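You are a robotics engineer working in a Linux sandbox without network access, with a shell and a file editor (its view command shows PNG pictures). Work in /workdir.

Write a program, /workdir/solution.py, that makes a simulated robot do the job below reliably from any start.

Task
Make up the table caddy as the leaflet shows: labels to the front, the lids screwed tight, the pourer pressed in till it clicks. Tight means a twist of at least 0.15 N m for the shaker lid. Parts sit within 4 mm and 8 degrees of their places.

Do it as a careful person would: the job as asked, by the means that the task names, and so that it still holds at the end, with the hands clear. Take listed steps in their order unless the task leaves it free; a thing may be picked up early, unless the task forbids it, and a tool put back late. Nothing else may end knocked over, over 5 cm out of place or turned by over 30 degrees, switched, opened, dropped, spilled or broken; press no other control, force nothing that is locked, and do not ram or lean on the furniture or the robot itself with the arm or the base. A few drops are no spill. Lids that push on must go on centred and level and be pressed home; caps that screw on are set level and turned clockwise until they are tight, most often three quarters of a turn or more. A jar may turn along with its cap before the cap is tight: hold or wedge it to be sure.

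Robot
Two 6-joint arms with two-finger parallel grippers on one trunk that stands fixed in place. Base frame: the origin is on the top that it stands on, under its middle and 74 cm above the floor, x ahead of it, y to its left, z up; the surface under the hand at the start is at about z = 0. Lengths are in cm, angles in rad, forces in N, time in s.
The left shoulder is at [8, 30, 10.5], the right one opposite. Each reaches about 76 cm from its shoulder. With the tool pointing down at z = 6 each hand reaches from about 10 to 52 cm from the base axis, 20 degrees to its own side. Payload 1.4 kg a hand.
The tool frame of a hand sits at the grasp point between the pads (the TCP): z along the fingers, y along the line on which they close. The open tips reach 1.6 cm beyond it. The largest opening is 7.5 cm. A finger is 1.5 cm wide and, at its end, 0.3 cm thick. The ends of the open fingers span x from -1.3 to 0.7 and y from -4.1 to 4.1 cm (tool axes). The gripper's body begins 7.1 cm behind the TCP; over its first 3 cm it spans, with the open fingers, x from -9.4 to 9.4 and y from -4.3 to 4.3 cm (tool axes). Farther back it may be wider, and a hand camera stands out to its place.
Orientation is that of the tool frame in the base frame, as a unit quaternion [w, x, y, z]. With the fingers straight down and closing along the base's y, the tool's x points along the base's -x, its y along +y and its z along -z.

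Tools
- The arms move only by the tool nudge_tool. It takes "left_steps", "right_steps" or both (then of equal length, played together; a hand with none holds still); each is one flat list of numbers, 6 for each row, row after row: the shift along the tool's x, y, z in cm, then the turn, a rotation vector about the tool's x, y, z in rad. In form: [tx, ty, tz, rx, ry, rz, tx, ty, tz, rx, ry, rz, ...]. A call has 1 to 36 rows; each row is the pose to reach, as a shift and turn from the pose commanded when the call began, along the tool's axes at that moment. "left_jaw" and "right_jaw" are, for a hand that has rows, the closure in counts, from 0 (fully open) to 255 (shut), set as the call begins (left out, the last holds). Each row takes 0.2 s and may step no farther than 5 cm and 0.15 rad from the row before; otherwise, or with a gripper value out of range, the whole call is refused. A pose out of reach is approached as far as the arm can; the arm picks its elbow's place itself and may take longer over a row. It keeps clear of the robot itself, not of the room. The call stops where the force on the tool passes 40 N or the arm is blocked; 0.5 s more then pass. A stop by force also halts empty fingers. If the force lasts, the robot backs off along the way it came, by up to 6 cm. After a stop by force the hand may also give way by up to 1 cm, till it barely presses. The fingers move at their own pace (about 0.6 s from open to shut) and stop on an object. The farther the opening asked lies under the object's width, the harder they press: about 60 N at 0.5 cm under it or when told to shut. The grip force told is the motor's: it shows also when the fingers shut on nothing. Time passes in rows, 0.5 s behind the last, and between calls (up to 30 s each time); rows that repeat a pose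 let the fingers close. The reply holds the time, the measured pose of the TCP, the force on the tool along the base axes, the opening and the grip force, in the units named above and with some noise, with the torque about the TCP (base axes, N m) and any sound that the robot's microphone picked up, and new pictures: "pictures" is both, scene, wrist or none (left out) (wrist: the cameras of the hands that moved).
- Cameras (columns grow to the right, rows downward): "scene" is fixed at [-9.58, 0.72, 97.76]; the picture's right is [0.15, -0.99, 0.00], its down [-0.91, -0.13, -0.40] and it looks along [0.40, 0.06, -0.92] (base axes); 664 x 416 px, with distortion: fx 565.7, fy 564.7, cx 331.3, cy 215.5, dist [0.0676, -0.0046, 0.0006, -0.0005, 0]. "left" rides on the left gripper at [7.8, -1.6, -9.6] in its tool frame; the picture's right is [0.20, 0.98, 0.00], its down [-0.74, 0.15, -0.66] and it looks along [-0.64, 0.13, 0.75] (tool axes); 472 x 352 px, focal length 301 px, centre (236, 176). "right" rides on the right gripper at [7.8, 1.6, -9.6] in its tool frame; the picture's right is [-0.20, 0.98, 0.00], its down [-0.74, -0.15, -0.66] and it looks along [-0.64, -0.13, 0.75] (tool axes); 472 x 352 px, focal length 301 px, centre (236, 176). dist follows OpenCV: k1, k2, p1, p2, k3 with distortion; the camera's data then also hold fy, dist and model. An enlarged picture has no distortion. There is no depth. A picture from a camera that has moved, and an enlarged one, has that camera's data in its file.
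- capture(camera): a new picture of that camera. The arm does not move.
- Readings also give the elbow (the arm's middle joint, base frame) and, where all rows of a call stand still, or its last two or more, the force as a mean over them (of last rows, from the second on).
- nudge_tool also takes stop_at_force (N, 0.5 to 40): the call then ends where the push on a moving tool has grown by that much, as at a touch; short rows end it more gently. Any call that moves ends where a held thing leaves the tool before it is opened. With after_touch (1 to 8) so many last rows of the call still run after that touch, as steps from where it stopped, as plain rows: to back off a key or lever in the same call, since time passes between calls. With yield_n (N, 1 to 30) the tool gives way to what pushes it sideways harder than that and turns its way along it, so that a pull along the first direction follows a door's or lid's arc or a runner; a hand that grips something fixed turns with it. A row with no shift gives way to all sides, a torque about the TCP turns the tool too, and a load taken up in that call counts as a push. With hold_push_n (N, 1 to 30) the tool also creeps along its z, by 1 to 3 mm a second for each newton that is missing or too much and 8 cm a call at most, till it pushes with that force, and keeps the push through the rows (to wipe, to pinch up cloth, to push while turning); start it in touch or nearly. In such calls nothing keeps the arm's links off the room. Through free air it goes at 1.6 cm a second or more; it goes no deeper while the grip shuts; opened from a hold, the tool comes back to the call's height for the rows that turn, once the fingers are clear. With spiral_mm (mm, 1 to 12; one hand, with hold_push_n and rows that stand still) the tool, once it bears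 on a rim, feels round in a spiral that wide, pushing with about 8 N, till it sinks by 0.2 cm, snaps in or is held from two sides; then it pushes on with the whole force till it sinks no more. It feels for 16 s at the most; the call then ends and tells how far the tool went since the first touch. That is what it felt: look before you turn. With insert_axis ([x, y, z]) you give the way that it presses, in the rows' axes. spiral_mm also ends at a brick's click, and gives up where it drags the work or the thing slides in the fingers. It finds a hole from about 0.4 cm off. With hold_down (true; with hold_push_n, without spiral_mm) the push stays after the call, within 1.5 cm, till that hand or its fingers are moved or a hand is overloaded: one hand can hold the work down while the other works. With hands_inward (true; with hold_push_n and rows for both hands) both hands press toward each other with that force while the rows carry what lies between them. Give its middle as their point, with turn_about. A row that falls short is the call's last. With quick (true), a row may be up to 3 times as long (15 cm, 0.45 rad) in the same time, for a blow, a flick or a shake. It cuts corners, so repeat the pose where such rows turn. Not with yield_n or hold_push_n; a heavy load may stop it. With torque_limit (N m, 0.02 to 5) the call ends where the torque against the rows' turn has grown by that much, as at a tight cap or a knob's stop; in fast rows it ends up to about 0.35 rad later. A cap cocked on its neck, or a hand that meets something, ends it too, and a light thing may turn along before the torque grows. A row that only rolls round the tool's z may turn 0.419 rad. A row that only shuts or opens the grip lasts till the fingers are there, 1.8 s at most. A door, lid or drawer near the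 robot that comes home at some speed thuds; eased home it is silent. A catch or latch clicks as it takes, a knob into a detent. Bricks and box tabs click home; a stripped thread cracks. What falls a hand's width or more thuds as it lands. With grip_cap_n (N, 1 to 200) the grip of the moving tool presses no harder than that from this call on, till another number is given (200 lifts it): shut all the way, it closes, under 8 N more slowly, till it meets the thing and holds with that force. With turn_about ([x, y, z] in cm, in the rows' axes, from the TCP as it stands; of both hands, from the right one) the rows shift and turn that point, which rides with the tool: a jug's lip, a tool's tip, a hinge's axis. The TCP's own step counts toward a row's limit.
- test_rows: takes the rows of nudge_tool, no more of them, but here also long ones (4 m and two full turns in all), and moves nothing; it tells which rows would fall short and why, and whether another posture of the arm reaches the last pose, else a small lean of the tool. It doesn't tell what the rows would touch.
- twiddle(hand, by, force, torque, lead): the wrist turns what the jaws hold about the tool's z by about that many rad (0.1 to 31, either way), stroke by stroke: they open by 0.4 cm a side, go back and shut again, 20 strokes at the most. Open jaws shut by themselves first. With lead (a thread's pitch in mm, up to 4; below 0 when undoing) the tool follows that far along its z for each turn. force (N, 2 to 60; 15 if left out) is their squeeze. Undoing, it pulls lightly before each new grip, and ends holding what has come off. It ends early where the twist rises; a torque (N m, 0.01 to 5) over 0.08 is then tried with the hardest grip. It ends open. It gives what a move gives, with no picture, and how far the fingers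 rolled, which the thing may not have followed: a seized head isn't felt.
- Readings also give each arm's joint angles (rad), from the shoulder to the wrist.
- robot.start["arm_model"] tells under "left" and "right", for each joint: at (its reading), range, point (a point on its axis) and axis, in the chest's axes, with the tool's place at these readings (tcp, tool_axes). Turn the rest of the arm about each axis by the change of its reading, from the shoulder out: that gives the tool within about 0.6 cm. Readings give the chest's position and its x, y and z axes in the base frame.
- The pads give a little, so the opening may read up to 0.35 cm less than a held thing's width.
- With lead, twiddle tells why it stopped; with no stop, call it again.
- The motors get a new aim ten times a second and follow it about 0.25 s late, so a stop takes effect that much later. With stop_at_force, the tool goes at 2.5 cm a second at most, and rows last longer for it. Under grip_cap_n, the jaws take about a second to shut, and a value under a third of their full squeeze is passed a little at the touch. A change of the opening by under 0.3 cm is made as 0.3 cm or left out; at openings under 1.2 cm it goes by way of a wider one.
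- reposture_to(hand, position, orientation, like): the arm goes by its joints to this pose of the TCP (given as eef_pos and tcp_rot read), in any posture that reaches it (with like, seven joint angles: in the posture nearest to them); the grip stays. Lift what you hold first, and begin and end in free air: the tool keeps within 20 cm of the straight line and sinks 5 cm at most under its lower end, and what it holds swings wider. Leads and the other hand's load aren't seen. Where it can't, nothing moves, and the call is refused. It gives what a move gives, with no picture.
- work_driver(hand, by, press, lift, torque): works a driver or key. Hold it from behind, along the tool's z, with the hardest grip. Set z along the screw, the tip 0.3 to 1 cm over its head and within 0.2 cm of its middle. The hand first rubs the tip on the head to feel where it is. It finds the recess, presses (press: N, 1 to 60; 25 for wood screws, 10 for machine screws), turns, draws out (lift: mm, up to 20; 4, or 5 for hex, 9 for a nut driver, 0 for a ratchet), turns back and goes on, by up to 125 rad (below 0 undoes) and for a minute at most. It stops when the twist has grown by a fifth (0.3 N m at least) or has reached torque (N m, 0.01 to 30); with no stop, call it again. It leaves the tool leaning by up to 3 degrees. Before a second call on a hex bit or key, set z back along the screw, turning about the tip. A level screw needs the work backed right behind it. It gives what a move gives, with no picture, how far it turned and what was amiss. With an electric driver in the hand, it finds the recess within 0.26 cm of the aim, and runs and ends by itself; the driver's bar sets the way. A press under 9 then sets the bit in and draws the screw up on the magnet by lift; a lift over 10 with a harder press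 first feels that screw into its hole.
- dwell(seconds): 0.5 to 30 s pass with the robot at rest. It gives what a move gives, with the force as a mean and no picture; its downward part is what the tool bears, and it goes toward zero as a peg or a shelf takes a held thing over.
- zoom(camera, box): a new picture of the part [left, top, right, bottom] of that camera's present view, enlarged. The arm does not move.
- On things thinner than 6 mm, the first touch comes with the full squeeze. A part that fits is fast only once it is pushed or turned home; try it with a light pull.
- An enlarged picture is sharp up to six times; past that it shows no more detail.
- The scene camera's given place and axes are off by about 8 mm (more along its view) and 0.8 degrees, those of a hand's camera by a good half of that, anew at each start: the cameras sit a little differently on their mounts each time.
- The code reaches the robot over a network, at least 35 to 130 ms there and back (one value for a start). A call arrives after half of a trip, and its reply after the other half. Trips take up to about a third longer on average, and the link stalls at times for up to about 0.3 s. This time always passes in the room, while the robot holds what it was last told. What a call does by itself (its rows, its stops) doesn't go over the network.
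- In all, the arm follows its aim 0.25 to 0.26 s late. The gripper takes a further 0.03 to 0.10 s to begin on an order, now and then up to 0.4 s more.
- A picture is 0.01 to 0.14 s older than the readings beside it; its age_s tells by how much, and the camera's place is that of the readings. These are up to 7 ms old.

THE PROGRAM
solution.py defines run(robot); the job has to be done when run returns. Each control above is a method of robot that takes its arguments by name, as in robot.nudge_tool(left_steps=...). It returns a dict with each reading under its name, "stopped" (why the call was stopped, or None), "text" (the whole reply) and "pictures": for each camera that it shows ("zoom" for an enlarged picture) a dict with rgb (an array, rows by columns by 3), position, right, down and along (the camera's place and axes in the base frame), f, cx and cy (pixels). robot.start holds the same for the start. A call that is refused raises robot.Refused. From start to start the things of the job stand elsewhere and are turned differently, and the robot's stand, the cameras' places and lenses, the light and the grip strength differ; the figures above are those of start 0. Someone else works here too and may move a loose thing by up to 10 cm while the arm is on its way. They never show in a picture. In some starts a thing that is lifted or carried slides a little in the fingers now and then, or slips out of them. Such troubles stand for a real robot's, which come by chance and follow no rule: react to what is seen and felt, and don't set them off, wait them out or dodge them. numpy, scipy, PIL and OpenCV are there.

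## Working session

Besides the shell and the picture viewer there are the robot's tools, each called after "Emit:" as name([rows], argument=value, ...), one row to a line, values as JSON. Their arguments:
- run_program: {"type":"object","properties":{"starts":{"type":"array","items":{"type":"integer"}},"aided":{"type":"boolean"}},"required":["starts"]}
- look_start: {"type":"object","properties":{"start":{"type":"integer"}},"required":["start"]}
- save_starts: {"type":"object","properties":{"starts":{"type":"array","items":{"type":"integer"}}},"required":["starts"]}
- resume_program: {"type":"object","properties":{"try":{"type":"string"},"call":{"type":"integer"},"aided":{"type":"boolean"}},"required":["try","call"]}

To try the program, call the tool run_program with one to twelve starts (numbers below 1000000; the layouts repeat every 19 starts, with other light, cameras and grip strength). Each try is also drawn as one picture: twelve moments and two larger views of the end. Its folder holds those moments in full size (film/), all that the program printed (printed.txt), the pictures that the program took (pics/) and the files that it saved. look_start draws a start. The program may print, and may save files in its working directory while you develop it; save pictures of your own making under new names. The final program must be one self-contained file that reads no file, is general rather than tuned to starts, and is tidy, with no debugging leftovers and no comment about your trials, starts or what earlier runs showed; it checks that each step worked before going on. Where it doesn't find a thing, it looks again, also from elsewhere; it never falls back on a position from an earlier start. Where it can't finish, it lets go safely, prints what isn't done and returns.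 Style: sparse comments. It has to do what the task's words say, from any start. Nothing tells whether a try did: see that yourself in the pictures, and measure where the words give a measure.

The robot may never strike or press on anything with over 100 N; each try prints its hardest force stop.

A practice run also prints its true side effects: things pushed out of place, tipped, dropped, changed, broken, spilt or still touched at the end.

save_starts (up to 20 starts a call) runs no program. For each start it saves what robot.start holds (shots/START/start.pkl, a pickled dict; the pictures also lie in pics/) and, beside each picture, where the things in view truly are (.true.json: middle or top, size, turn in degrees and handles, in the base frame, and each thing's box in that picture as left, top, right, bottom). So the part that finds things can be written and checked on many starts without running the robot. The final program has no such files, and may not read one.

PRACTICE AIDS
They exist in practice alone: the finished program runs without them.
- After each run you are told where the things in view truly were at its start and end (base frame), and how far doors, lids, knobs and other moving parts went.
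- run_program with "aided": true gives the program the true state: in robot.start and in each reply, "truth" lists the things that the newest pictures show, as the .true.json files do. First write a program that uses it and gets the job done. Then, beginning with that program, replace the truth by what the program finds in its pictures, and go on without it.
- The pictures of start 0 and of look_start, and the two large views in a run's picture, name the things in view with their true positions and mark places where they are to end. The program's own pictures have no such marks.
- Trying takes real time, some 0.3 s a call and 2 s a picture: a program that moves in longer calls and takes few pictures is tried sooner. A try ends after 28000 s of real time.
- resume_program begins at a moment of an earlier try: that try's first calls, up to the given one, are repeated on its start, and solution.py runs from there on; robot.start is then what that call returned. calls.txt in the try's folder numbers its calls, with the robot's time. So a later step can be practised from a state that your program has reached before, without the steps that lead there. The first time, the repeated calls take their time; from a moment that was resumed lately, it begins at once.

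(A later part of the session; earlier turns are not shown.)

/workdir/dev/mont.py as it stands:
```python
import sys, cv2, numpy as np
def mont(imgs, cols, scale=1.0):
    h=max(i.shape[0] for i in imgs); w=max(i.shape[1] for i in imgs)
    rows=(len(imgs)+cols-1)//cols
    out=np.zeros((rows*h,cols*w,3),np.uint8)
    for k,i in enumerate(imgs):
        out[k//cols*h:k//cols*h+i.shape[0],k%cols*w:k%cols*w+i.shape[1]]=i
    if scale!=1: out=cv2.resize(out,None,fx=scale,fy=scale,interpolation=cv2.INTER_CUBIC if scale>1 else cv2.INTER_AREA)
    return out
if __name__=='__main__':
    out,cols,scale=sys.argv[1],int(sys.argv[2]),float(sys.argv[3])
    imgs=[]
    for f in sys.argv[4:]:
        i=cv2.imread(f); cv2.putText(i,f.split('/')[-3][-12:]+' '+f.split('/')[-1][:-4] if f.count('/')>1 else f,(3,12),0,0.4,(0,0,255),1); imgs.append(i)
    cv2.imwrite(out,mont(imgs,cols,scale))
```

View /workdir/v/a.png

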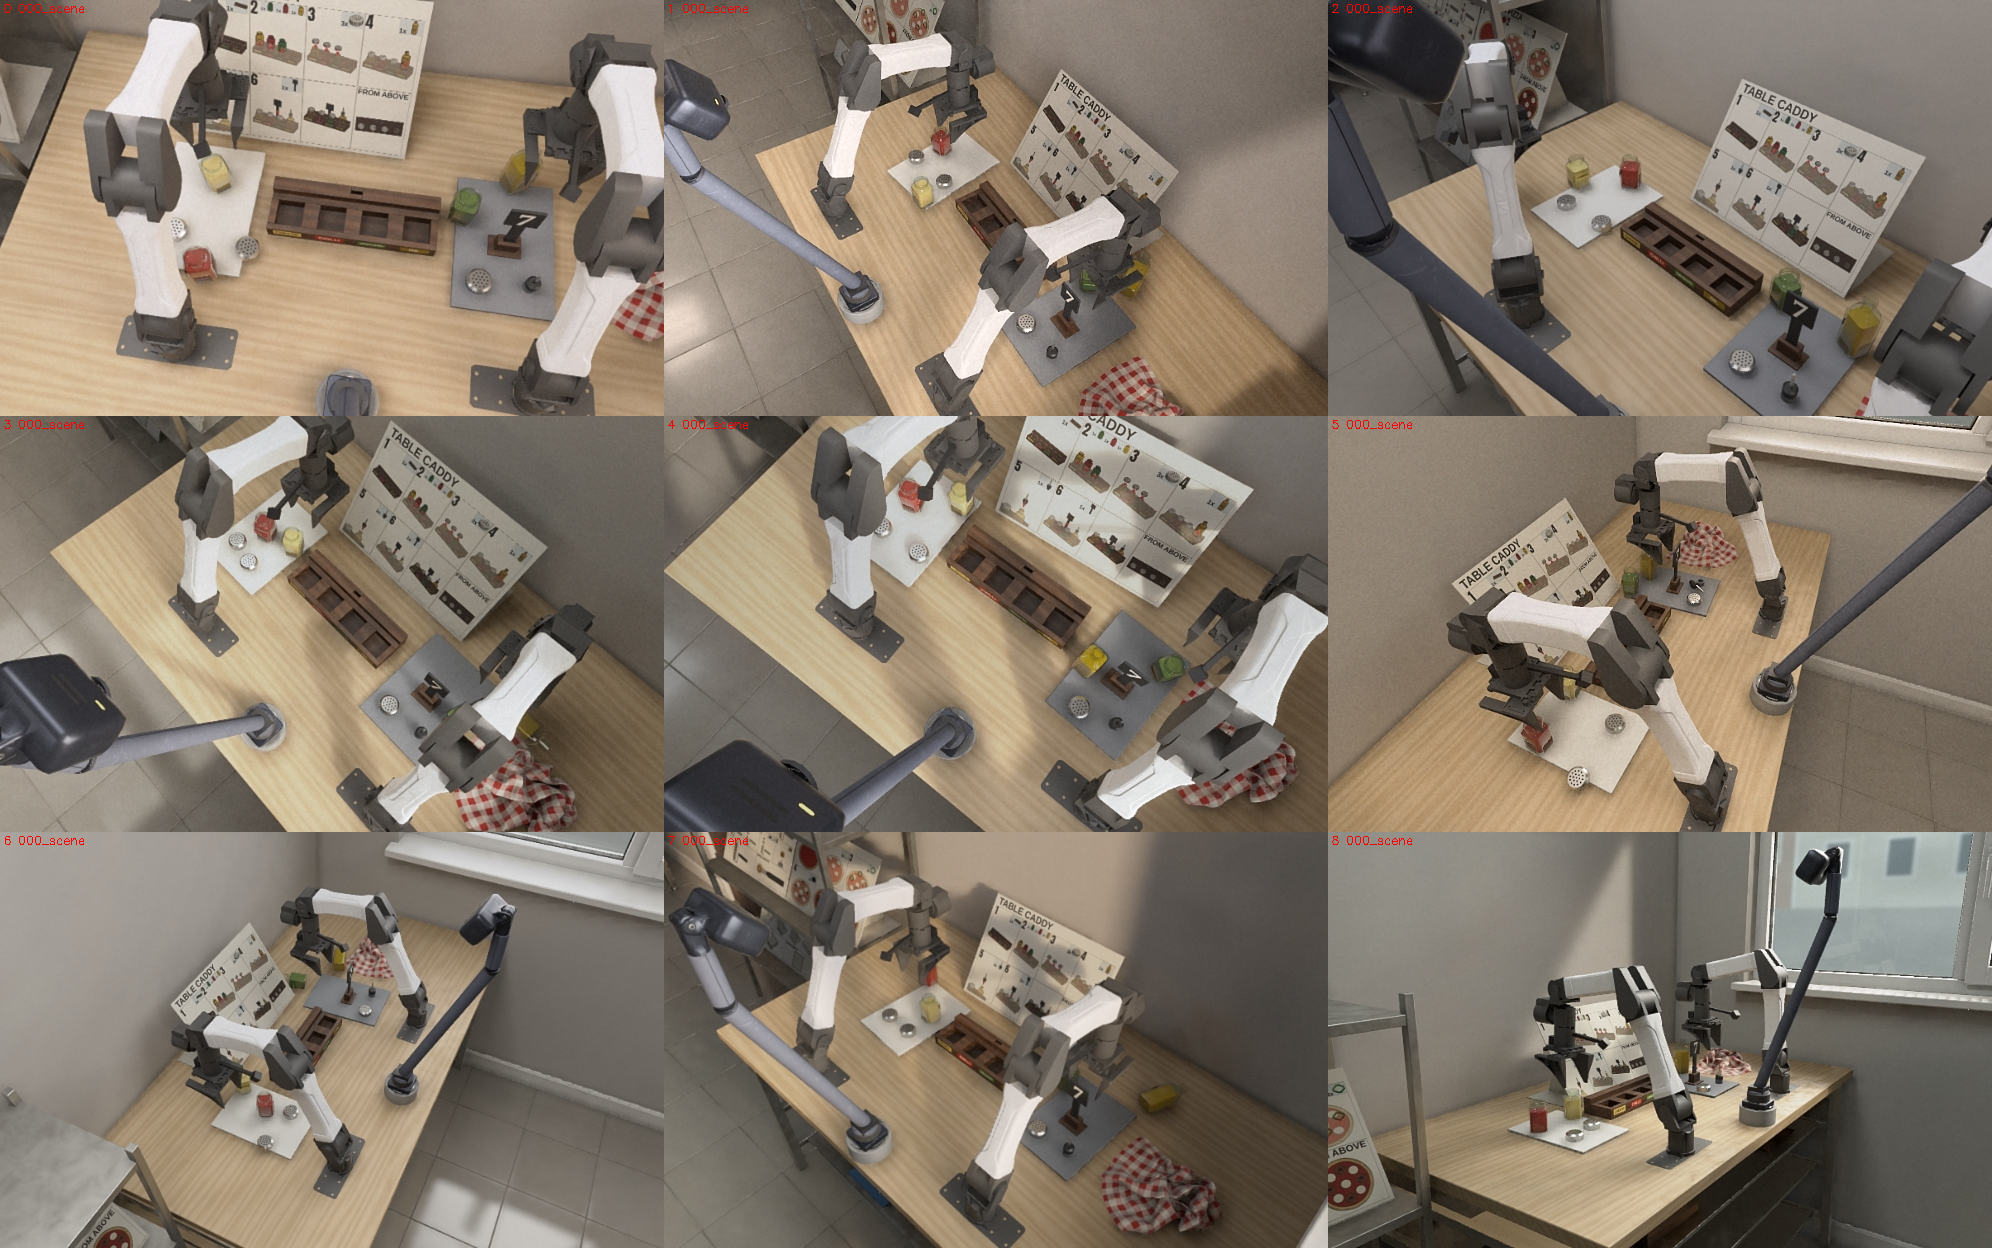

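View /workdir/v/b.png

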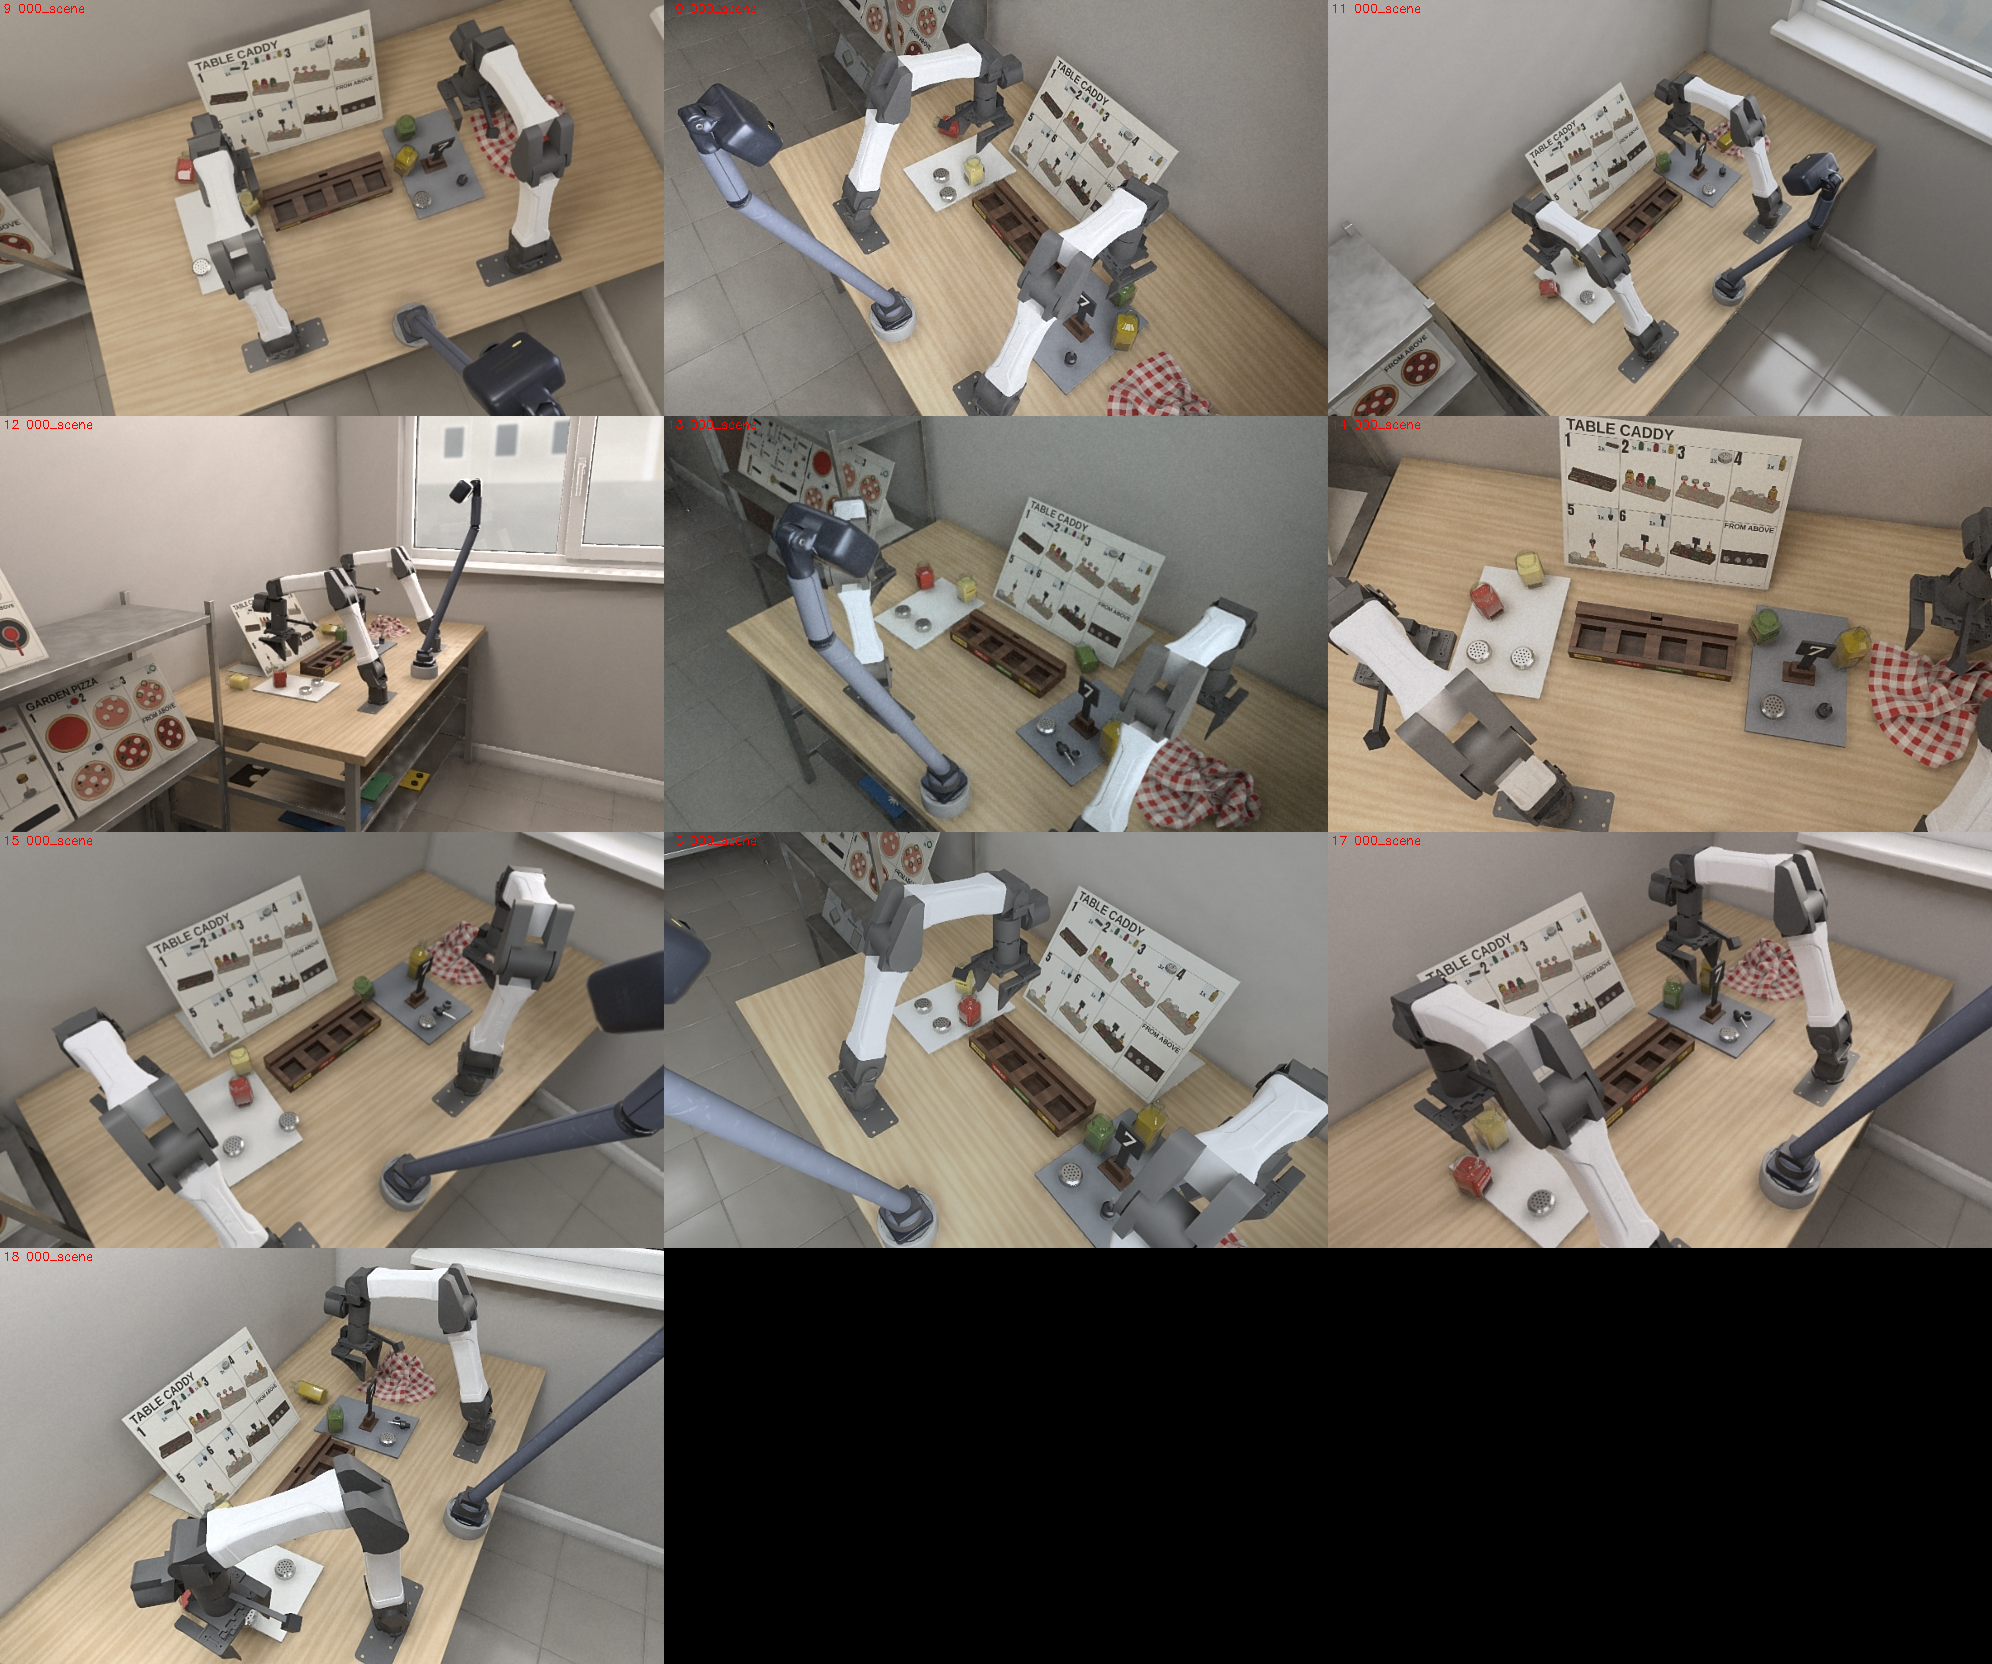

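```bash
cd /workdir; cat > dev/lay.py <<'E'
import json,sys,pickle,glob
for s in map(int,sys.argv[1:]):
    T={}
    for c in ['scene','left','right']:
        for t in json.load(open(f'shots/{s}/pics/000_{c}.true.json'))['things']:
            T[(t['name'],tuple(t['centre']))]=t
    d=pickle.load(open(f'shots/{s}/start.pkl','rb'))
    print('==',s,'L',d['left_eef_pos'],d['left_tcp_rot'],'R',d['right_eef_pos'],d['right_tcp_rot'],'cam',d['pictures']['scene']['position'],d['pictures']['scene']['f'])
    for k,t in sorted(T.items()):
        if 'size' in t: print('  ',t['name'],t['centre'],'y',t['yaw'],'t',t['tilt'],t['foot_top_z'], {a:b for a,b in t.items() if a not in('name','centre','yaw','tilt','foot_top_z','box','size')} or '')
E
python3 dev/lay.py 0 1 2 3 4 5 6 7 8 9 10 11 12 13 14 15 16 17 18 | sed 's/ shaker//; s/ parts board//;s/table //' | awk '/^==/{printf "\n%s\n",$0;next}{printf "%s;",$0}' | sed 's/, /,/g; s/   / /g'
```

```text
== 0 L [39.72,29.61,11.43] [-0.006,0.001,1.0,-0.003] R [39.77,-29.67,11.95] [-0.016,0.001,1.0,0.002] cam [-9.58  0.72 97.76] 565.7
 caddy leaflet [57.2,15.5,13.3] y -91.0 t 0 [0.0,26.5] ; cheese [36.9,29.6,4.9] y 37.0 t 0 [0.8,9.0] ; chilli [18.9,28.4,4.9] y -161.0 t 0 [0.8,9.0] ; grey [31.7,-25.0,1.1] y -90.0 t 0 [0.0,2.3] ; oil cruet [44.6,-26.4,7.1] y 28.0 t 0 [0.8,13.4] ; oil pourer [24.2,-29.5,4.1] y -90.0 t 0 [0.9,7.3] ; oregano [36.6,-16.8,4.9] y 167.0 t 0 [0.8,9.0] ; lid [23.7,-20.5,1.7] y -90.0 t 0 [0.8,2.7] ; lid [24.0,21.4,1.6] y 1.0 t 19 [0.0,3.2] ; lid [25.7,35.2,1.7] y -90.0 t 0 [0.8,2.7] ; sign rest [31.2,-25.0,2.6] y -90.0 t 0 [0.8,4.3] ; caddy [32.7,3.0,2.5] y -90.0 t 0 [0.0,5.0] ; number sign [31.5,-25.0,8.4] y -90.0 t 2 [1.3,15.5] ; white [31.7,31.0,0.4] y -90.0 t 0 [0.0,0.8] ;
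== 1 L [39.72,29.68,11.69] [-0.007,0.0,1.0,-0.002] R [39.7,-29.8,12.23] [-0.011,0.0,1.0,-0.002] cam [ -9.78 -70.71 117.08] 565.7
 caddy leaflet [63.2,-2.0,13.3] y -90.0 t 0 [0.0,26.5] ; cheese [26.4,19.4,4.9] y -176.0 t 0 [0.8,9.0] ; chilli [39.9,33.1,4.9] y -164.0 t 0 [0.8,9.0] ; grey [36.5,-29.8,1.1] y -90.0 t 0 [0.0,2.3] ; oil cruet [57.9,-28.6,2.3] y -117.0 t 90 [0.0,4.6] ; oil pourer [29.0,-34.2,4.1] y -90.0 t 0 [0.9,7.3] ; oregano [46.9,-24.6,4.9] y -38.0 t 0 [0.8,9.0] ; lid [28.5,-25.2,1.7] y -90.0 t 0 [0.8,2.7] ; lid [32.1,34.2,1.7] y -148.0 t 0 [0.8,2.7] ; lid [34.1,22.0,1.7] y -6.0 t 0 [0.8,2.7] ; sign rest [36.0,-29.7,2.6] y -90.0 t 0 [0.8,4.3] ; caddy [37.7,-2.0,2.5] y -90.0 t 0 [0.0,5.0] ; number sign [36.0,-29.7,8.4] y -90.0 t 0 [1.3,15.5] ; white [37.3,27.8,0.4] y -82.0 t 0 [0.0,0.8] ;
== 2 L [21.38,61.81,11.56] [0.002,-0.002,1.0,0.005] R [39.75,-29.66,12.18] [-0.011,0.0,1.0,0.003] cam [-20.43 -32.93  79.25] 526.8
 cheese [37.6,54.3,4.9] y -8.0 t 0 [0.8,9.0] ; chilli [46.7,45.5,4.9] y -147.0 t 0 [0.8,9.0] ; grey [34.2,-10.0,1.1] y -88.0 t 0 [0.0,2.3] ; oil cruet [43.3,-16.9,7.1] y 156.0 t 0 [0.8,13.4] ; oil pourer [26.9,-14.8,4.1] y -88.0 t 0 [0.9,7.3] ; oregano [42.6,-2.7,4.9] y -22.0 t 0 [0.8,9.0] ; lid [26.1,-5.8,1.7] y -88.0 t 0 [0.8,2.7] ; lid [30.7,50.2,1.7] y -90.0 t 0 [0.8,2.7] ; lid [31.8,38.8,1.7] y -123.0 t 0 [0.8,2.7] ; sign rest [33.7,-10.0,2.6] y -88.0 t 0 [0.8,4.3] ; number sign [33.7,-10.0,8.4] y -88.0 t 0 [1.3,15.5] ; white [36.7,46.0,0.4] y -90.0 t 0 [0.0,0.8] ;
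== 3 L [39.42,29.68,11.74] [-0.013,0.0,1.0,-0.002] R [39.53,-29.66,12.21] [-0.016,0.001,1.0,0.002] cam [  0.14 -22.36 109.03] 482.5
 caddy leaflet [56.7,4.6,13.3] y -90.0 t 0 [0.0,26.5] ; cheese [34.8,29.0,4.9] y -148.0 t 0 [0.8,9.0] ; chilli [32.6,36.9,4.9] y -71.0 t 0 [0.8,9.0] ; grey [31.7,-20.0,1.1] y -90.0 t 0 [0.0,2.3] ; oil cruet [41.6,-38.6,2.3] y -1.0 t 90 [0.0,4.7] ; oil pourer [24.2,-24.5,4.1] y -90.0 t 0 [0.9,7.3] ; oregano [31.7,-27.8,4.9] y 75.0 t 0 [0.8,9.0] ; lid [23.7,-15.5,1.7] y -90.0 t 0 [0.8,2.7] ; lid [23.9,33.6,1.7] y -124.0 t 0 [0.8,2.7] ; lid [25.7,40.2,1.7] y -90.0 t 0 [0.8,2.7] ; sign rest [31.2,-20.0,2.6] y -90.0 t 0 [0.8,4.3] ; caddy [32.7,8.0,2.5] y -90.0 t 0 [0.0,5.0] ; number sign [31.2,-20.0,8.4] y -90.0 t 0 [1.3,15.5] ; white [31.7,36.0,0.4] y -90.0 t 0 [0.0,0.8] ;
== 4 L [39.23,29.64,11.87] [-0.015,0.0,1.0,-0.003] R [39.7,-29.68,12.23] [-0.012,-0.004,1.0,0.002] cam [  1.31 -10.47 100.13] 486.2
 caddy leaflet [55.9,3.1,13.3] y -86.0 t 0 [0.0,26.5] ; cheese [41.0,29.7,4.9] y 96.0 t 0 [0.8,9.0] ; chilli [34.8,38.8,4.9] y 16.0 t 0 [0.8,9.0] ; grey [29.3,-20.9,1.1] y -94.0 t 0 [0.0,2.3] ; oil cruet [27.9,-13.6,7.1] y 173.0 t 0 [0.8,13.4] ; oil pourer [21.5,-24.9,4.1] y -94.0 t 0 [0.9,7.3] ; oregano [36.4,-26.6,4.9] y 52.0 t 0 [0.8,9.0] ; lid [19.8,-17.3,1.7] y -165.0 t 0 [0.8,2.7] ; lid [25.7,40.2,1.7] y -90.0 t 0 [0.8,2.7] ; lid [26.0,29.9,1.7] y 25.0 t 0 [0.8,2.7] ; sign rest [28.8,-20.8,2.6] y -94.0 t 0 [0.8,4.3] ; caddy [32.7,8.0,2.5] y -90.0 t 0 [0.0,5.0] ; number sign [28.7,-20.9,8.4] y -94.0 t 0 [1.3,15.5] ; white [31.7,36.0,0.4] y -90.0 t 0 [0.0,0.8] ;
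== 5 L [39.71,29.65,11.8] [-0.007,0.001,1.0,-0.003] R [39.7,-29.64,12.3] [-0.011,0.0,1.0,0.003] cam [ 4. 60.97 76.84] 389.9
 caddy leaflet [61.8,-2.2,13.3] y -90.0 t 0 [0.0,26.5] ; cheese [44.3,18.2,4.9] y 5.0 t 0 [0.8,9.0] ; chilli [42.8,31.9,4.9] y 84.0 t 0 [0.8,9.0] ; grey [36.6,-29.2,1.1] y -87.0 t 0 [0.0,2.3] ; oil cruet [45.6,-30.9,7.1] y -15.0 t 0 [0.8,13.4] ; oil pourer [29.5,-31.0,2.0] y 57.0 t 90 [0.6,3.5] ; oregano [47.8,-21.9,4.9] y 103.0 t 0 [0.8,9.0] ; lid [28.3,-25.2,1.7] y -87.0 t 0 [0.8,2.7] ; lid [30.2,21.9,1.7] y -93.0 t 0 [0.8,2.7] ; lid [31.2,35.6,1.6] y -113.0 t 19 [-0.2,3.4] ; sign rest [36.1,-29.2,2.6] y -87.0 t 0 [0.8,4.3] ; caddy [37.7,-2.0,2.5] y -90.0 t 0 [0.0,5.0] ; number sign [36.1,-29.2,8.4] y -87.0 t 0 [1.3,15.5] ; white [36.4,25.7,0.4] y -93.0 t 0 [0.0,0.8] ;
== 6 L [39.63,29.7,11.79] [-0.008,-0.001,1.0,-0.002] R [39.8,-29.67,12.31] [-0.008,0.0,1.0,0.002] cam [-25.15 101.22 137.78] 565.7
 caddy leaflet [58.2,-2.0,13.3] y -90.0 t 0 [0.0,26.5] ; cheese [42.7,20.1,4.9] y -135.0 t 0 [0.8,9.0] ; chilli [32.4,24.4,4.9] y 120.0 t 0 [0.8,9.0] ; grey [31.2,-29.3,1.1] y -86.0 t 0 [0.0,2.3] ; oil cruet [42.3,-46.7,2.3] y -159.0 t 90 [0.0,4.7] ; oil pourer [24.1,-34.4,4.1] y -86.0 t 0 [0.9,7.3] ; oregano [50.9,-28.1,2.3] y 12.0 t 90 [0.0,4.6] ; lid [22.9,-25.4,1.7] y -86.0 t 0 [0.8,2.7] ; lid [25.7,21.8,1.7] y -90.0 t 0 [0.8,2.7] ; lid [27.2,33.8,1.7] y -75.0 t 0 [0.8,2.7] ; sign rest [30.8,-29.4,2.6] y -84.0 t 0 [0.8,4.3] ; caddy [32.7,-2.0,2.5] y -90.0 t 0 [0.0,5.0] ; number sign [30.6,-29.4,8.4] y -84.0 t 1 [1.3,15.5] ; white [31.7,26.0,0.4] y -90.0 t 0 [0.0,0.8] ;
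== 7 L [39.66,29.64,11.72] [-0.007,0.0,1.0,-0.002] R [39.72,-29.93,12.19] [-0.012,0.005,1.0,0.002] cam [-33.25 -71.2  112.01] 565.7
 caddy leaflet [63.0,2.5,13.3] y -90.0 t 0 [0.0,26.5] ; cheese [38.0,21.1,4.9] y 85.0 t 0 [0.8,9.0] ; chilli [48.2,33.2,4.9] y -173.0 t 0 [0.8,9.0] ; grey [37.1,-30.8,1.1] y -93.0 t 0 [0.0,2.3] ; oil cruet [57.9,-42.3,2.3] y -22.0 t 90 [0.0,4.6] ; oil pourer [29.4,-35.0,4.1] y -93.0 t 0 [0.9,7.3] ; oregano [44.8,-22.6,4.9] y -175.0 t 0 [0.8,9.0] ; lid [29.4,-25.9,1.7] y -93.0 t 0 [0.8,2.7] ; lid [29.9,21.4,1.7] y -94.0 t 0 [0.8,2.7] ; lid [30.4,29.8,1.7] y -94.0 t 0 [0.8,2.7] ; sign rest [36.6,-30.8,2.6] y -93.0 t 0 [0.8,4.3] ; caddy [37.7,-2.0,2.5] y -90.0 t 0 [0.0,5.0] ; number sign [36.6,-30.8,8.4] y -93.0 t 0 [1.3,15.5] ; white [36.1,25.2,0.4] y -94.0 t 0 [0.0,0.8] ;
== 8 L [39.63,29.72,12.07] [-0.008,-0.001,1.0,0.0] R [30.45,-29.73,12.6] [-0.008,0.002,1.0,0.001] cam [-61.03 138.06  55.25] 565.7
 breadbox lid [20.7,-42.0,-20.4] y -90.0 t 0 [-22.5,-18.3] ; caddy leaflet [57.1,1.6,13.3] y -90.0 t 0 [0.0,26.5] ; cheese [40.9,29.7,4.9] y -36.0 t 0 [0.8,9.0] ; chilli [41.6,41.7,4.9] y 47.0 t 0 [0.8,9.0] ; grey [32.3,-19.4,1.1] y -90.0 t 0 [0.0,2.3] ; oil cruet [41.4,-26.8,7.1] y 155.0 t 0 [0.8,13.4] ; oil pourer [24.8,-23.9,4.1] y -90.0 t 0 [0.9,7.3] ; oregano [38.7,-12.3,4.9] y -107.0 t 0 [0.8,9.0] ; lid [25.0,-13.8,1.7] y -77.0 t 0 [0.8,2.7] ; lid [30.7,40.2,1.7] y -90.0 t 0 [0.8,2.7] ; lid [32.3,32.0,1.7] y 134.0 t 0 [0.8,2.7] ; sign rest [31.8,-19.4,2.6] y -90.0 t 0 [0.8,4.3] ; caddy [37.7,8.0,2.5] y -90.0 t 0 [0.0,5.0] ; number sign [31.8,-19.4,8.4] y -90.0 t 0 [1.3,15.5] ; white [36.7,36.0,0.4] y -90.0 t 0 [0.0,0.8] ;
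== 9 L [39.58,29.68,11.73] [-0.009,0.0,1.0,-0.003] R [39.72,-29.71,12.19] [-0.011,0.001,1.0,0.002] cam [ -5.12  20.54 137.75] 565.7
 caddy leaflet [62.5,8.4,13.3] y -91.0 t 0 [0.0,26.5] ; cheese [40.8,27.6,4.9] y -71.0 t 0 [0.8,9.0] ; chilli [55.7,39.5,2.3] y 67.0 t 90 [0.0,4.6] ; grey [36.7,-20.0,1.1] y -90.0 t 0 [0.0,2.3] ; oil cruet [37.8,-12.4,7.1] y -149.0 t 0 [0.8,13.4] ; oil pourer [29.2,-24.5,4.1] y -90.0 t 0 [0.9,7.3] ; oregano [46.4,-15.8,4.9] y -94.0 t 0 [0.8,9.0] ; lid [28.0,-13.4,1.7] y 52.0 t 0 [0.8,2.7] ; lid [30.0,43.2,1.7] y 47.0 t 0 [0.8,2.7] ; sign rest [36.2,-20.0,2.6] y -90.0 t 0 [0.8,4.3] ; caddy [37.7,8.0,2.5] y -90.0 t 0 [0.0,5.0] ; number sign [36.2,-20.0,8.4] y -90.0 t 0 [1.3,15.5] ; white [36.7,36.0,0.4] y -90.0 t 0 [0.0,0.8] ;
== 10 L [39.67,29.68,11.65] [-0.008,0.0,1.0,-0.003] R [38.72,-22.07,12.16] [-0.014,-0.002,1.0,0.0] cam [-15.1  -62.16 114.87] 565.7
 caddy leaflet [62.0,8.7,13.3] y -89.0 t 0 [0.0,26.5] ; cheese [37.8,25.3,4.9] y 87.0 t 0 [0.8,9.0] ; chilli [42.2,46.1,2.3] y 29.0 t 90 [0.0,4.6] ; grey [33.4,-24.8,1.1] y -85.0 t 0 [0.0,2.3] ; oil cruet [38.7,-32.4,7.1] y 136.0 t 0 [0.8,13.4] ; oil pourer [26.4,-30.0,4.1] y -85.0 t 0 [0.9,7.3] ; oregano [45.7,-24.4,4.9] y 177.0 t 0 [0.8,9.0] ; lid [29.0,24.4,1.7] y -173.0 t 0 [0.8,2.7] ; lid [31.0,31.2,1.7] y 14.0 t 0 [0.8,2.7] ; sign rest [32.9,-24.8,2.6] y -85.0 t 0 [0.8,4.3] ; caddy [37.7,3.0,2.5] y -90.0 t 0 [0.0,5.0] ; number sign [32.9,-24.8,8.4] y -85.0 t 0 [1.3,15.5] ; white [36.7,31.0,0.4] y -90.0 t 0 [0.0,0.8] ;
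== 11 L [39.65,29.68,11.79] [-0.008,0.0,1.0,-0.002] R [39.7,-29.9,12.31] [-0.01,0.003,1.0,0.002] cam [-33.69  73.93 156.28] 565.7
 caddy leaflet [62.2,-4.9,13.3] y -90.0 t 0 [0.0,26.5] ; cheese [41.2,22.3,4.9] y -177.0 t 0 [0.8,9.0] ; chilli [40.1,36.4,4.7] y 141.0 t 16 [-0.2,9.5] ; grey [36.2,-30.0,1.1] y -88.0 t 0 [0.0,2.3] ; oil cruet [36.1,-50.0,2.4] y -77.0 t 90 [0.0,4.7] ; oil pourer [28.9,-34.8,4.1] y -88.0 t 0 [0.9,7.3] ; oregano [46.3,-23.0,4.9] y -22.0 t 0 [0.8,9.0] ; lid [28.1,-25.9,1.7] y -88.0 t 0 [0.8,2.7] ; lid [30.7,30.2,1.7] y -90.0 t 0 [0.8,2.7] ; sign rest [35.7,-30.1,2.6] y -88.0 t 0 [0.8,4.3] ; caddy [37.7,-2.0,2.5] y -90.0 t 0 [0.0,5.0] ; number sign [35.7,-30.1,8.4] y -88.0 t 0 [1.3,15.5] ; white [36.7,26.0,0.4] y -90.0 t 0 [0.0,0.8] ;
== 12 L [39.6,29.66,12.12] [-0.009,0.0,1.0,-0.003] R [39.74,-30.04,12.59] [-0.005,0.006,1.0,-0.003] cam [-61.2  192.57  75.02] 565.7
 caddy leaflet [61.5,5.8,13.3] y -90.0 t 0 [0.0,26.5] ; cheese [56.3,39.5,2.3] y -92.0 t 90 [0.0,4.6] ; chilli [41.8,34.1,4.9] y -47.0 t 0 [0.8,9.0] ; grey [36.2,-24.0,1.1] y -93.0 t 0 [0.0,2.3] ; oil cruet [56.8,-31.0,3.0] y -90.0 t 90 [-0.3,6.2] ; oil pourer [28.5,-28.1,4.1] y -93.0 t 0 [0.9,7.3] ; oregano [45.3,-22.2,4.9] y 85.0 t 0 [0.8,9.0] ; lid [29.2,-20.9,1.7] y -99.0 t 0 [0.8,2.7] ; lid [30.7,26.8,1.7] y -90.0 t 0 [0.8,2.7] ; lid [30.7,35.2,1.7] y -90.0 t 0 [0.8,2.7] ; sign rest [35.7,-24.0,2.6] y -93.0 t 0 [0.8,4.3] ; caddy [37.7,3.0,2.5] y -90.0 t 0 [0.0,5.0] ; number sign [35.7,-24.0,8.4] y -93.0 t 0 [1.3,15.5] ; white [36.7,31.0,0.4] y -90.0 t 0 [0.0,0.8] ;
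== 13 L [19.13,52.85,11.67] [0.0,0.0,1.0,0.004] R [39.74,-29.68,12.24] [-0.011,0.0,1.0,0.003] cam [-37.82 -51.19 102.91] 565.7
 cheese [47.4,42.0,4.9] y -7.0 t 0 [0.8,9.0] ; chilli [43.3,54.9,4.9] y -113.0 t 0 [0.8,9.0] ; grey [33.1,-10.4,1.1] y -98.0 t 0 [0.0,2.3] ; oil cruet [30.7,-18.8,7.1] y -10.0 t 0 [0.8,13.4] ; oil pourer [23.4,-12.4,2.0] y -21.0 t 90 [0.6,3.5] ; oregano [49.6,2.1,2.3] y -89.0 t 90 [0.0,4.6] ; lid [26.6,-4.4,1.7] y 116.0 t 0 [0.8,2.7] ; lid [30.7,41.8,1.7] y -90.0 t 0 [0.8,2.7] ; lid [30.7,50.2,1.7] y -90.0 t 0 [0.8,2.7] ; sign rest [32.6,-10.4,2.6] y -98.0 t 0 [0.8,4.3] ; caddy [37.7,18.0,2.5] y -90.0 t 0 [0.0,5.0] ; number sign [32.6,-10.4,8.4] y -98.0 t 0 [1.3,15.5] ; white [36.7,46.0,0.4] y -90.0 t 0 [0.0,0.8] ;
== 14 L [19.06,52.44,12.42] [-0.007,-0.003,1.0,-0.001] R [39.73,-29.69,12.17] [-0.011,-0.002,1.0,0.003] cam [ -3.81  10.77 101.93] 553.0
 cheese [48.2,44.3,4.9] y 115.0 t 0 [0.8,9.0] ; chilli [40.1,50.7,4.9] y 140.0 t 0 [0.8,9.0] ; grey [36.7,-10.0,1.1] y -90.0 t 0 [0.0,2.3] ; oil cruet [40.7,-17.8,7.1] y -68.0 t 0 [0.8,13.4] ; oil pourer [29.2,-14.5,4.1] y -90.0 t 0 [0.9,7.3] ; oregano [43.1,-2.3,4.9] y -54.0 t 0 [0.8,9.0] ; lid [28.7,-5.5,1.7] y -90.0 t 0 [0.8,2.7] ; lid [30.7,41.8,1.7] y -90.0 t 0 [0.8,2.7] ; lid [30.7,50.2,1.7] y -90.0 t 0 [0.8,2.7] ; sign rest [36.2,-10.0,2.6] y -90.0 t 0 [0.8,4.3] ; caddy [37.7,18.0,2.5] y -90.0 t 0 [0.0,5.0] ; number sign [36.2,-10.0,8.4] y -90.0 t 0 [1.3,15.5] ; white [36.7,46.0,0.4] y -90.0 t 0 [0.0,0.8] ;
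== 15 L [39.68,29.62,11.67] [-0.007,0.001,1.0,-0.003] R [17.71,-53.32,12.13] [-0.002,0.001,1.0,-0.003] cam [-10.86  28.83  86.73] 418.9
 caddy leaflet [62.8,-9.4,13.3] y -92.0 t 0 [0.0,26.5] ; cheese [45.6,8.0,4.9] y -20.0 t 0 [0.8,9.0] ; chilli [38.6,12.7,4.9] y 62.0 t 0 [0.8,9.0] ; grey [32.6,-41.2,1.1] y -91.0 t 0 [0.0,2.3] ; oil cruet [38.6,-48.1,7.1] y -81.0 t 0 [0.8,13.4] ; oil pourer [23.3,-42.0,2.0] y -79.0 t 90 [0.6,3.5] ; oregano [42.8,-30.6,4.6] y 90.0 t 20 [-0.1,9.2] ; lid [24.7,-36.5,1.7] y -91.0 t 0 [0.8,2.7] ; lid [26.6,8.7,1.7] y 81.0 t 0 [0.8,2.7] ; lid [30.1,21.1,1.7] y -97.0 t 0 [0.8,2.7] ; sign rest [32.1,-41.1,2.6] y -91.0 t 0 [0.8,4.3] ; caddy [37.7,-12.0,2.5] y -90.0 t 0 [0.0,5.0] ; number sign [32.1,-41.1,8.4] y -91.0 t 0 [1.3,15.5] ; white [35.5,16.2,0.4] y -97.0 t 0 [0.0,0.8] ;
== 16 L [39.63,29.67,11.84] [-0.008,0.0,1.0,-0.002] R [39.28,-29.7,12.4] [-0.019,0.001,1.0,0.002] cam [ -8.88 -34.84  85.7 ] 481.4
 caddy leaflet [63.2,13.0,13.3] y -90.0 t 0 [0.0,26.5] ; cheese [43.0,44.2,4.9] y -60.0 t 0 [0.8,9.0] ; chilli [37.4,34.5,4.9] y -173.0 t 0 [0.8,9.0] ; grey [36.5,-15.0,1.1] y -91.0 t 0 [0.0,2.3] ; oil cruet [45.3,-13.1,7.1] y -177.0 t 0 [0.8,13.4] ; oil pourer [28.9,-19.3,4.1] y -91.0 t 0 [0.9,7.3] ; oregano [37.7,-8.1,4.9] y 91.0 t 0 [0.8,9.0] ; lid [28.6,-10.3,1.7] y -91.0 t 0 [0.8,2.7] ; lid [30.7,36.8,1.7] y -90.0 t 0 [0.8,2.7] ; lid [30.7,45.2,1.7] y -90.0 t 0 [0.8,2.7] ; sign rest [36.0,-15.0,2.6] y -91.0 t 0 [0.8,4.3] ; caddy [37.7,13.0,2.5] y -90.0 t 0 [0.0,5.0] ; number sign [36.0,-15.0,8.4] y -91.0 t 0 [1.3,15.5] ; white [36.7,41.0,0.4] y -90.0 t 0 [0.0,0.8] ;
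== 17 L [39.77,29.64,11.81] [-0.005,0.0,1.0,-0.003] R [39.68,-29.95,12.37] [-0.01,0.004,1.0,0.001] cam [-11.47  50.84  76.3 ] 485.8
 caddy leaflet [62.4,0.1,13.3] y -88.0 t 0 [0.0,26.5] ; cheese [46.9,26.9,4.9] y 90.0 t 0 [0.8,9.0] ; chilli [41.3,34.8,4.9] y -70.0 t 0 [0.8,9.0] ; grey [36.7,-30.0,1.1] y -90.0 t 0 [0.0,2.3] ; oil cruet [42.5,-37.7,7.1] y 98.0 t 0 [0.8,13.4] ; oil pourer [29.2,-31.6,2.0] y -123.0 t 90 [0.7,3.4] ; oregano [46.2,-26.8,4.9] y 15.0 t 0 [0.8,9.0] ; lid [28.7,-25.5,1.7] y -90.0 t 0 [0.8,2.7] ; lid [30.0,30.3,1.7] y -89.0 t 0 [0.8,2.7] ; sign rest [36.2,-30.0,2.6] y -90.0 t 0 [0.8,4.3] ; caddy [37.7,-2.0,2.5] y -90.0 t 0 [0.0,5.0] ; number sign [36.2,-30.0,8.4] y -90.0 t 0 [1.3,15.5] ; white [36.1,26.2,0.4] y -89.0 t 0 [0.0,0.8] ;
== 18 L [24.59,49.0,11.69] [-0.004,0.0,1.0,0.004] R [39.6,-29.64,12.29] [-0.013,-0.001,1.0,0.003] cam [-1.42 66.74 84.28] 429.1
 caddy leaflet [63.2,8.0,13.3] y -90.0 t 0 [0.0,26.5] ; cheese [48.5,27.8,4.9] y -111.0 t 0 [0.8,9.0] ; chilli [40.8,46.5,4.7] y -42.0 t 16 [-0.2,9.5] ; grey [35.1,-20.2,1.1] y -88.0 t 0 [0.0,2.3] ; oil cruet [57.1,-23.2,3.0] y 89.0 t 90 [-0.3,6.2] ; oil pourer [26.5,-23.1,2.0] y -80.0 t 90 [0.6,3.5] ; oregano [42.2,-13.5,4.9] y 33.0 t 0 [0.8,9.0] ; lid [27.0,-16.0,1.7] y -88.0 t 0 [0.8,2.7] ; lid [30.2,31.4,1.7] y -88.0 t 0 [0.8,2.7] ; lid [31.5,43.5,1.7] y -147.0 t 0 [0.8,2.7] ; sign rest [34.6,-20.2,2.6] y -88.0 t 0 [0.8,4.3] ; caddy [37.7,8.0,2.5] y -90.0 t 0 [0.0,5.0] ; number sign [34.6,-20.2,8.4] y -88.0 t 0 [1.3,15.5] ; white [36.0,35.9,0.4] y -88.0 t 0 [0.0,0.8] ;
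```

```bash
cd /workdir; cat > solution.py <<'E'
import numpy as np, cv2
def run(robot):
    def z(name, box):
        r=robot.zoom(camera='scene', box=box)
        p=r['pictures']['zoom']
        print(name,{k:(v if k!='rgb' else v.shape) for k,v in p.items()})
        print(r['text'])
        cv2.imwrite(name+'.png',p['rgb'][:,:,::-1])
    z('leaf1',[225,0,360,90])
    z('leaf2',[345,10,480,100])
    z('leaf3',[225,75,360,165])
    z('leaf4',[335,90,470,180])
    z('caddy1',[230,170,340,260])
    z('caddy2',[320,180,430,270])
    z('left1',[120,120,240,215])
    z('left2',[125,205,225,265])
    z('right1',[410,180,550,270])
    z('right2',[420,250,520,315])
E
```

```text
(no output)
```

Emit:
run_program(starts=[14], aided=true)

```text
start 14: the program ran to its end; ended at 1 s after 10 calls; force stops 0; side effects: none; picture: runs/003_start14/film.png
truly, at the start (base frame, cm): cheese shaker middle [48.2, 44.3, 4.9], turned 115.0 degrees; chilli shaker middle [40.1, 50.7, 4.9], turned 140.0 degrees; oregano shaker middle [43.1, -2.3, 4.9], turned -54.0 degrees; oil cruet middle [40.7, -17.8, 7.1], turned -68.0 degrees; table number sign middle [36.2, -10.0, 8.4], turned -90.0 degrees; shaker lid middle [30.7, 41.8, 1.7], turned -90.0 degrees; shaker lid middle [30.7, 50.2, 1.7], turned -90.0 degrees; shaker lid middle [28.7, -5.5, 1.7], turned -90.0 degrees; oil pourer middle [29.2, -14.5, 4.1], turned -90.0 degrees; napkin middle [36.2, -37.1, 1.6], its own corners [[40.2, -40.3, 0.1], [35.0, -46.2, 1.6], [25.8, -34.1, 0.1], [46.0, -24.5, 0.1]], 34% lying open; sign rest middle [36.2, -10.0, 2.6], turned -90.0 degrees; grey parts board middle [36.7, -10.0, 1.1], turned -90.0 degrees; white parts board middle [36.7, 46.0, 0.4], turned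 -90.0 degrees; table caddy middle [37.7, 18.0, 2.5], turned -90.0 degrees
truly, at the end (base frame, cm): cheese shaker middle [48.2, 44.3, 4.9], turned 115.0 degrees; chilli shaker middle [40.1, 50.7, 4.9], turned 140.0 degrees; oregano shaker middle [43.1, -2.3, 4.9], turned -54.0 degrees; oil cruet middle [40.7, -17.8, 7.1], turned -68.0 degrees; table number sign middle [36.2, -10.0, 8.4], turned -90.0 degrees; shaker lid middle [30.7, 41.8, 1.7], turned -90.0 degrees; shaker lid middle [30.7, 50.2, 1.7], turned -90.0 degrees; shaker lid middle [28.7, -5.5, 1.7], turned -90.0 degrees; oil pourer middle [29.2, -14.5, 4.1], turned -90.0 degrees; napkin middle [36.2, -37.1, 1.6], its own corners [[40.2, -40.3, 0.1], [35.0, -46.2, 1.6], [25.8, -34.1, 0.1], [46.0, -24.5, 0.1]], 34% lying open; sign rest middle [36.2, -10.0, 2.6], turned -90.0 degrees; grey parts board middle [36.7, -10.0, 1.1], turned -90.0 degrees; white parts board middle [36.7, 46.0, 0.4], turned -90.0 degrees; table caddy middle [37.7, 18.0, 2.5], turned -90.0 degrees
, cx and cy of its own
leaf3 {'position': array([ -3.81,  10.77, 101.93]), 'right': array([ 0.1562, -0.9877,  0.    ]), 'down': array([-0.8983, -0.1421, -0.4157]), 'along': array([ 0.4106,  0.0649, -0.9095]), 'f': 2559.0, 'cx': 510.8, 'cy': 648.5, 'age_s': 0.045, 'rgb': (415, 664, 3)}
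4.63 times; it has an f, cx and cy of its own
leaf4 {'position': array([ -3.81,  10.77, 101.93]), 'right': array([ 0.1562, -0.9877,  0.    ]), 'down': array([-0.8983, -0.1421, -0.4157]), 'along': array([ 0.4106,  0.0649, -0.9095]), 'f': 2551.9, 'cx': 4.7, 'cy': 578.3, 'age_s': 0.029, 'rgb': (415, 664, 3)}
4.61 times; it has an f, cx and cy of its own
caddy1 {'position': array([ -3.81,  10.77, 101.93]), 'right': array([ 0.1562, -0.9877,  0.    ]), 'down': array([-0.8983, -0.1421, -0.4157]), 'along': array([ 0.4106,  0.0649, -0.9095]), 'f': 2547.3, 'cx': 544.5, 'cy': 209.7, 'age_s': 0.046, 'rgb': (415, 664, 3)}
4.61 times; it has an f, cx and cy of its own
caddy2 {'position': array([ -3.81,  10.77, 101.93]), 'right': array([ 0.1562, -0.9877,  0.    ]), 'down': array([-0.8983, -0.1421, -0.4157]), 'along': array([ 0.4106,  0.0649, -0.9095]), 'f': 2547.3, 'cx': 131.0, 'cy': 163.7, 'age_s': 0.042, 'rgb': (415, 664, 3)}
4.61 times; it has an f, cx and cy of its own
left1 {'position': array([ -3.81,  10.77, 101.93]), 'right': array([ 0.1562, -0.9877,  0.    ]), 'down': array([-0.8983, -0.1421, -0.4157]), 'along': array([ 0.4106,  0.0649, -0.9095]), 'f': 2419.1, 'cx': 988.2, 'cy': 417.1, 'age_s': 0.026, 'rgb': (415, 664, 3)}
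4.37 times; it has an f, cx and cy of its own
left2 {'position': array([ -3.81,  10.77, 101.93]), 'right': array([ 0.1562, -0.9877,  0.    ]), 'down': array([-0.8983, -0.1421, -0.4157]), 'along': array([ 0.4106,  0.0649, -0.9095]), 'f': 3731.2, 'cx': 1378.5, 'cy': 76.3, 'age_s': 0.032, 'rgb': (415, 664, 3)}
6.75 times; it has an f, cx and cy of its own
right1 {'position': array([ -3.81,  10.77, 101.93]), 'right': array([ 0.1562, -0.9877,  0.    ]), 'down': array([-0.8983, -0.1421, -0.4157]), 'along': array([ 0.4106,  0.0649, -0.9095]), 'f': 2549.6, 'cx': -348.5, 'cy': 163.6, 'age_s': 0.039, 'rgb': (415, 664, 3)}
4.61 times; it has an f, cx and cy of its own
right2 {'position': array([ -3.81,  10.77, 101.93]), 'right': array([ 0.1562, -0.9877,  0.    ]), 'down': array([-0.8983, -0.1421, -0.4157]), 'along': array([ 0.4106,  0.0649, -0.9095]), 'f': 3532.0, 'cx': -548.3, 'cy': -218.9, 'age_s': 0.046, 'rgb': (415, 664, 3)}
6.39 times; it has an f, cx and cy of its own
```

```bash
cd /workdir; ls runs/003_start14 runs/003_start14/*/; cat runs/003_start14/calls.txt; cd runs/003_start14; python3 ../../dev/mont.py ../../v/a.png 2 1.3 leaf1.png leaf2.png leaf3.png leaf4.png;  python3 ../../dev/mont.py ../../v/b.png 2 1.3 caddy1.png caddy2.png left1.png left2.png right1.png right2.png
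```

```text
runs/003_start14:
caddy1.png
caddy2.png
calls.txt
film
film.png
leaf1.png
leaf2.png
leaf3.png
leaf4.png
left1.png
left2.png
pics
printed.txt
right1.png
right2.png
solution.py

runs/003_start14/film/:
00_0s.png
01_0s.png
02_0s.png
03_0s.png
04_0s.png
05_0s.png
06_1s.png
07_1s.png
08_1s.png
09_1s.png
10_1s.png
11_1s.png

runs/003_start14/pics/:
000_left.json
000_left.png
000_right.json
000_right.png
000_scene.json
000_scene.png
001_zoom.json
001_zoom.png
002_zoom.json
002_zoom.png
003_zoom.json
003_zoom.png
004_zoom.json
004_zoom.png
005_zoom.json
005_zoom.png
006_zoom.json
006_zoom.png
007_zoom.json
007_zoom.png
008_zoom.json
008_zoom.png
009_zoom.json
009_zoom.png
010_zoom.json
010_zoom.png
1 0.1 s zoom
2 0.2 s zoom
3 0.4 s zoom
4 0.5 s zoom
5 0.7 s zoom
6 0.8 s zoom
7 1.0 s zoom
8 1.1 s zoom
9 1.2 s zoom
10 1.4 s zoom
```

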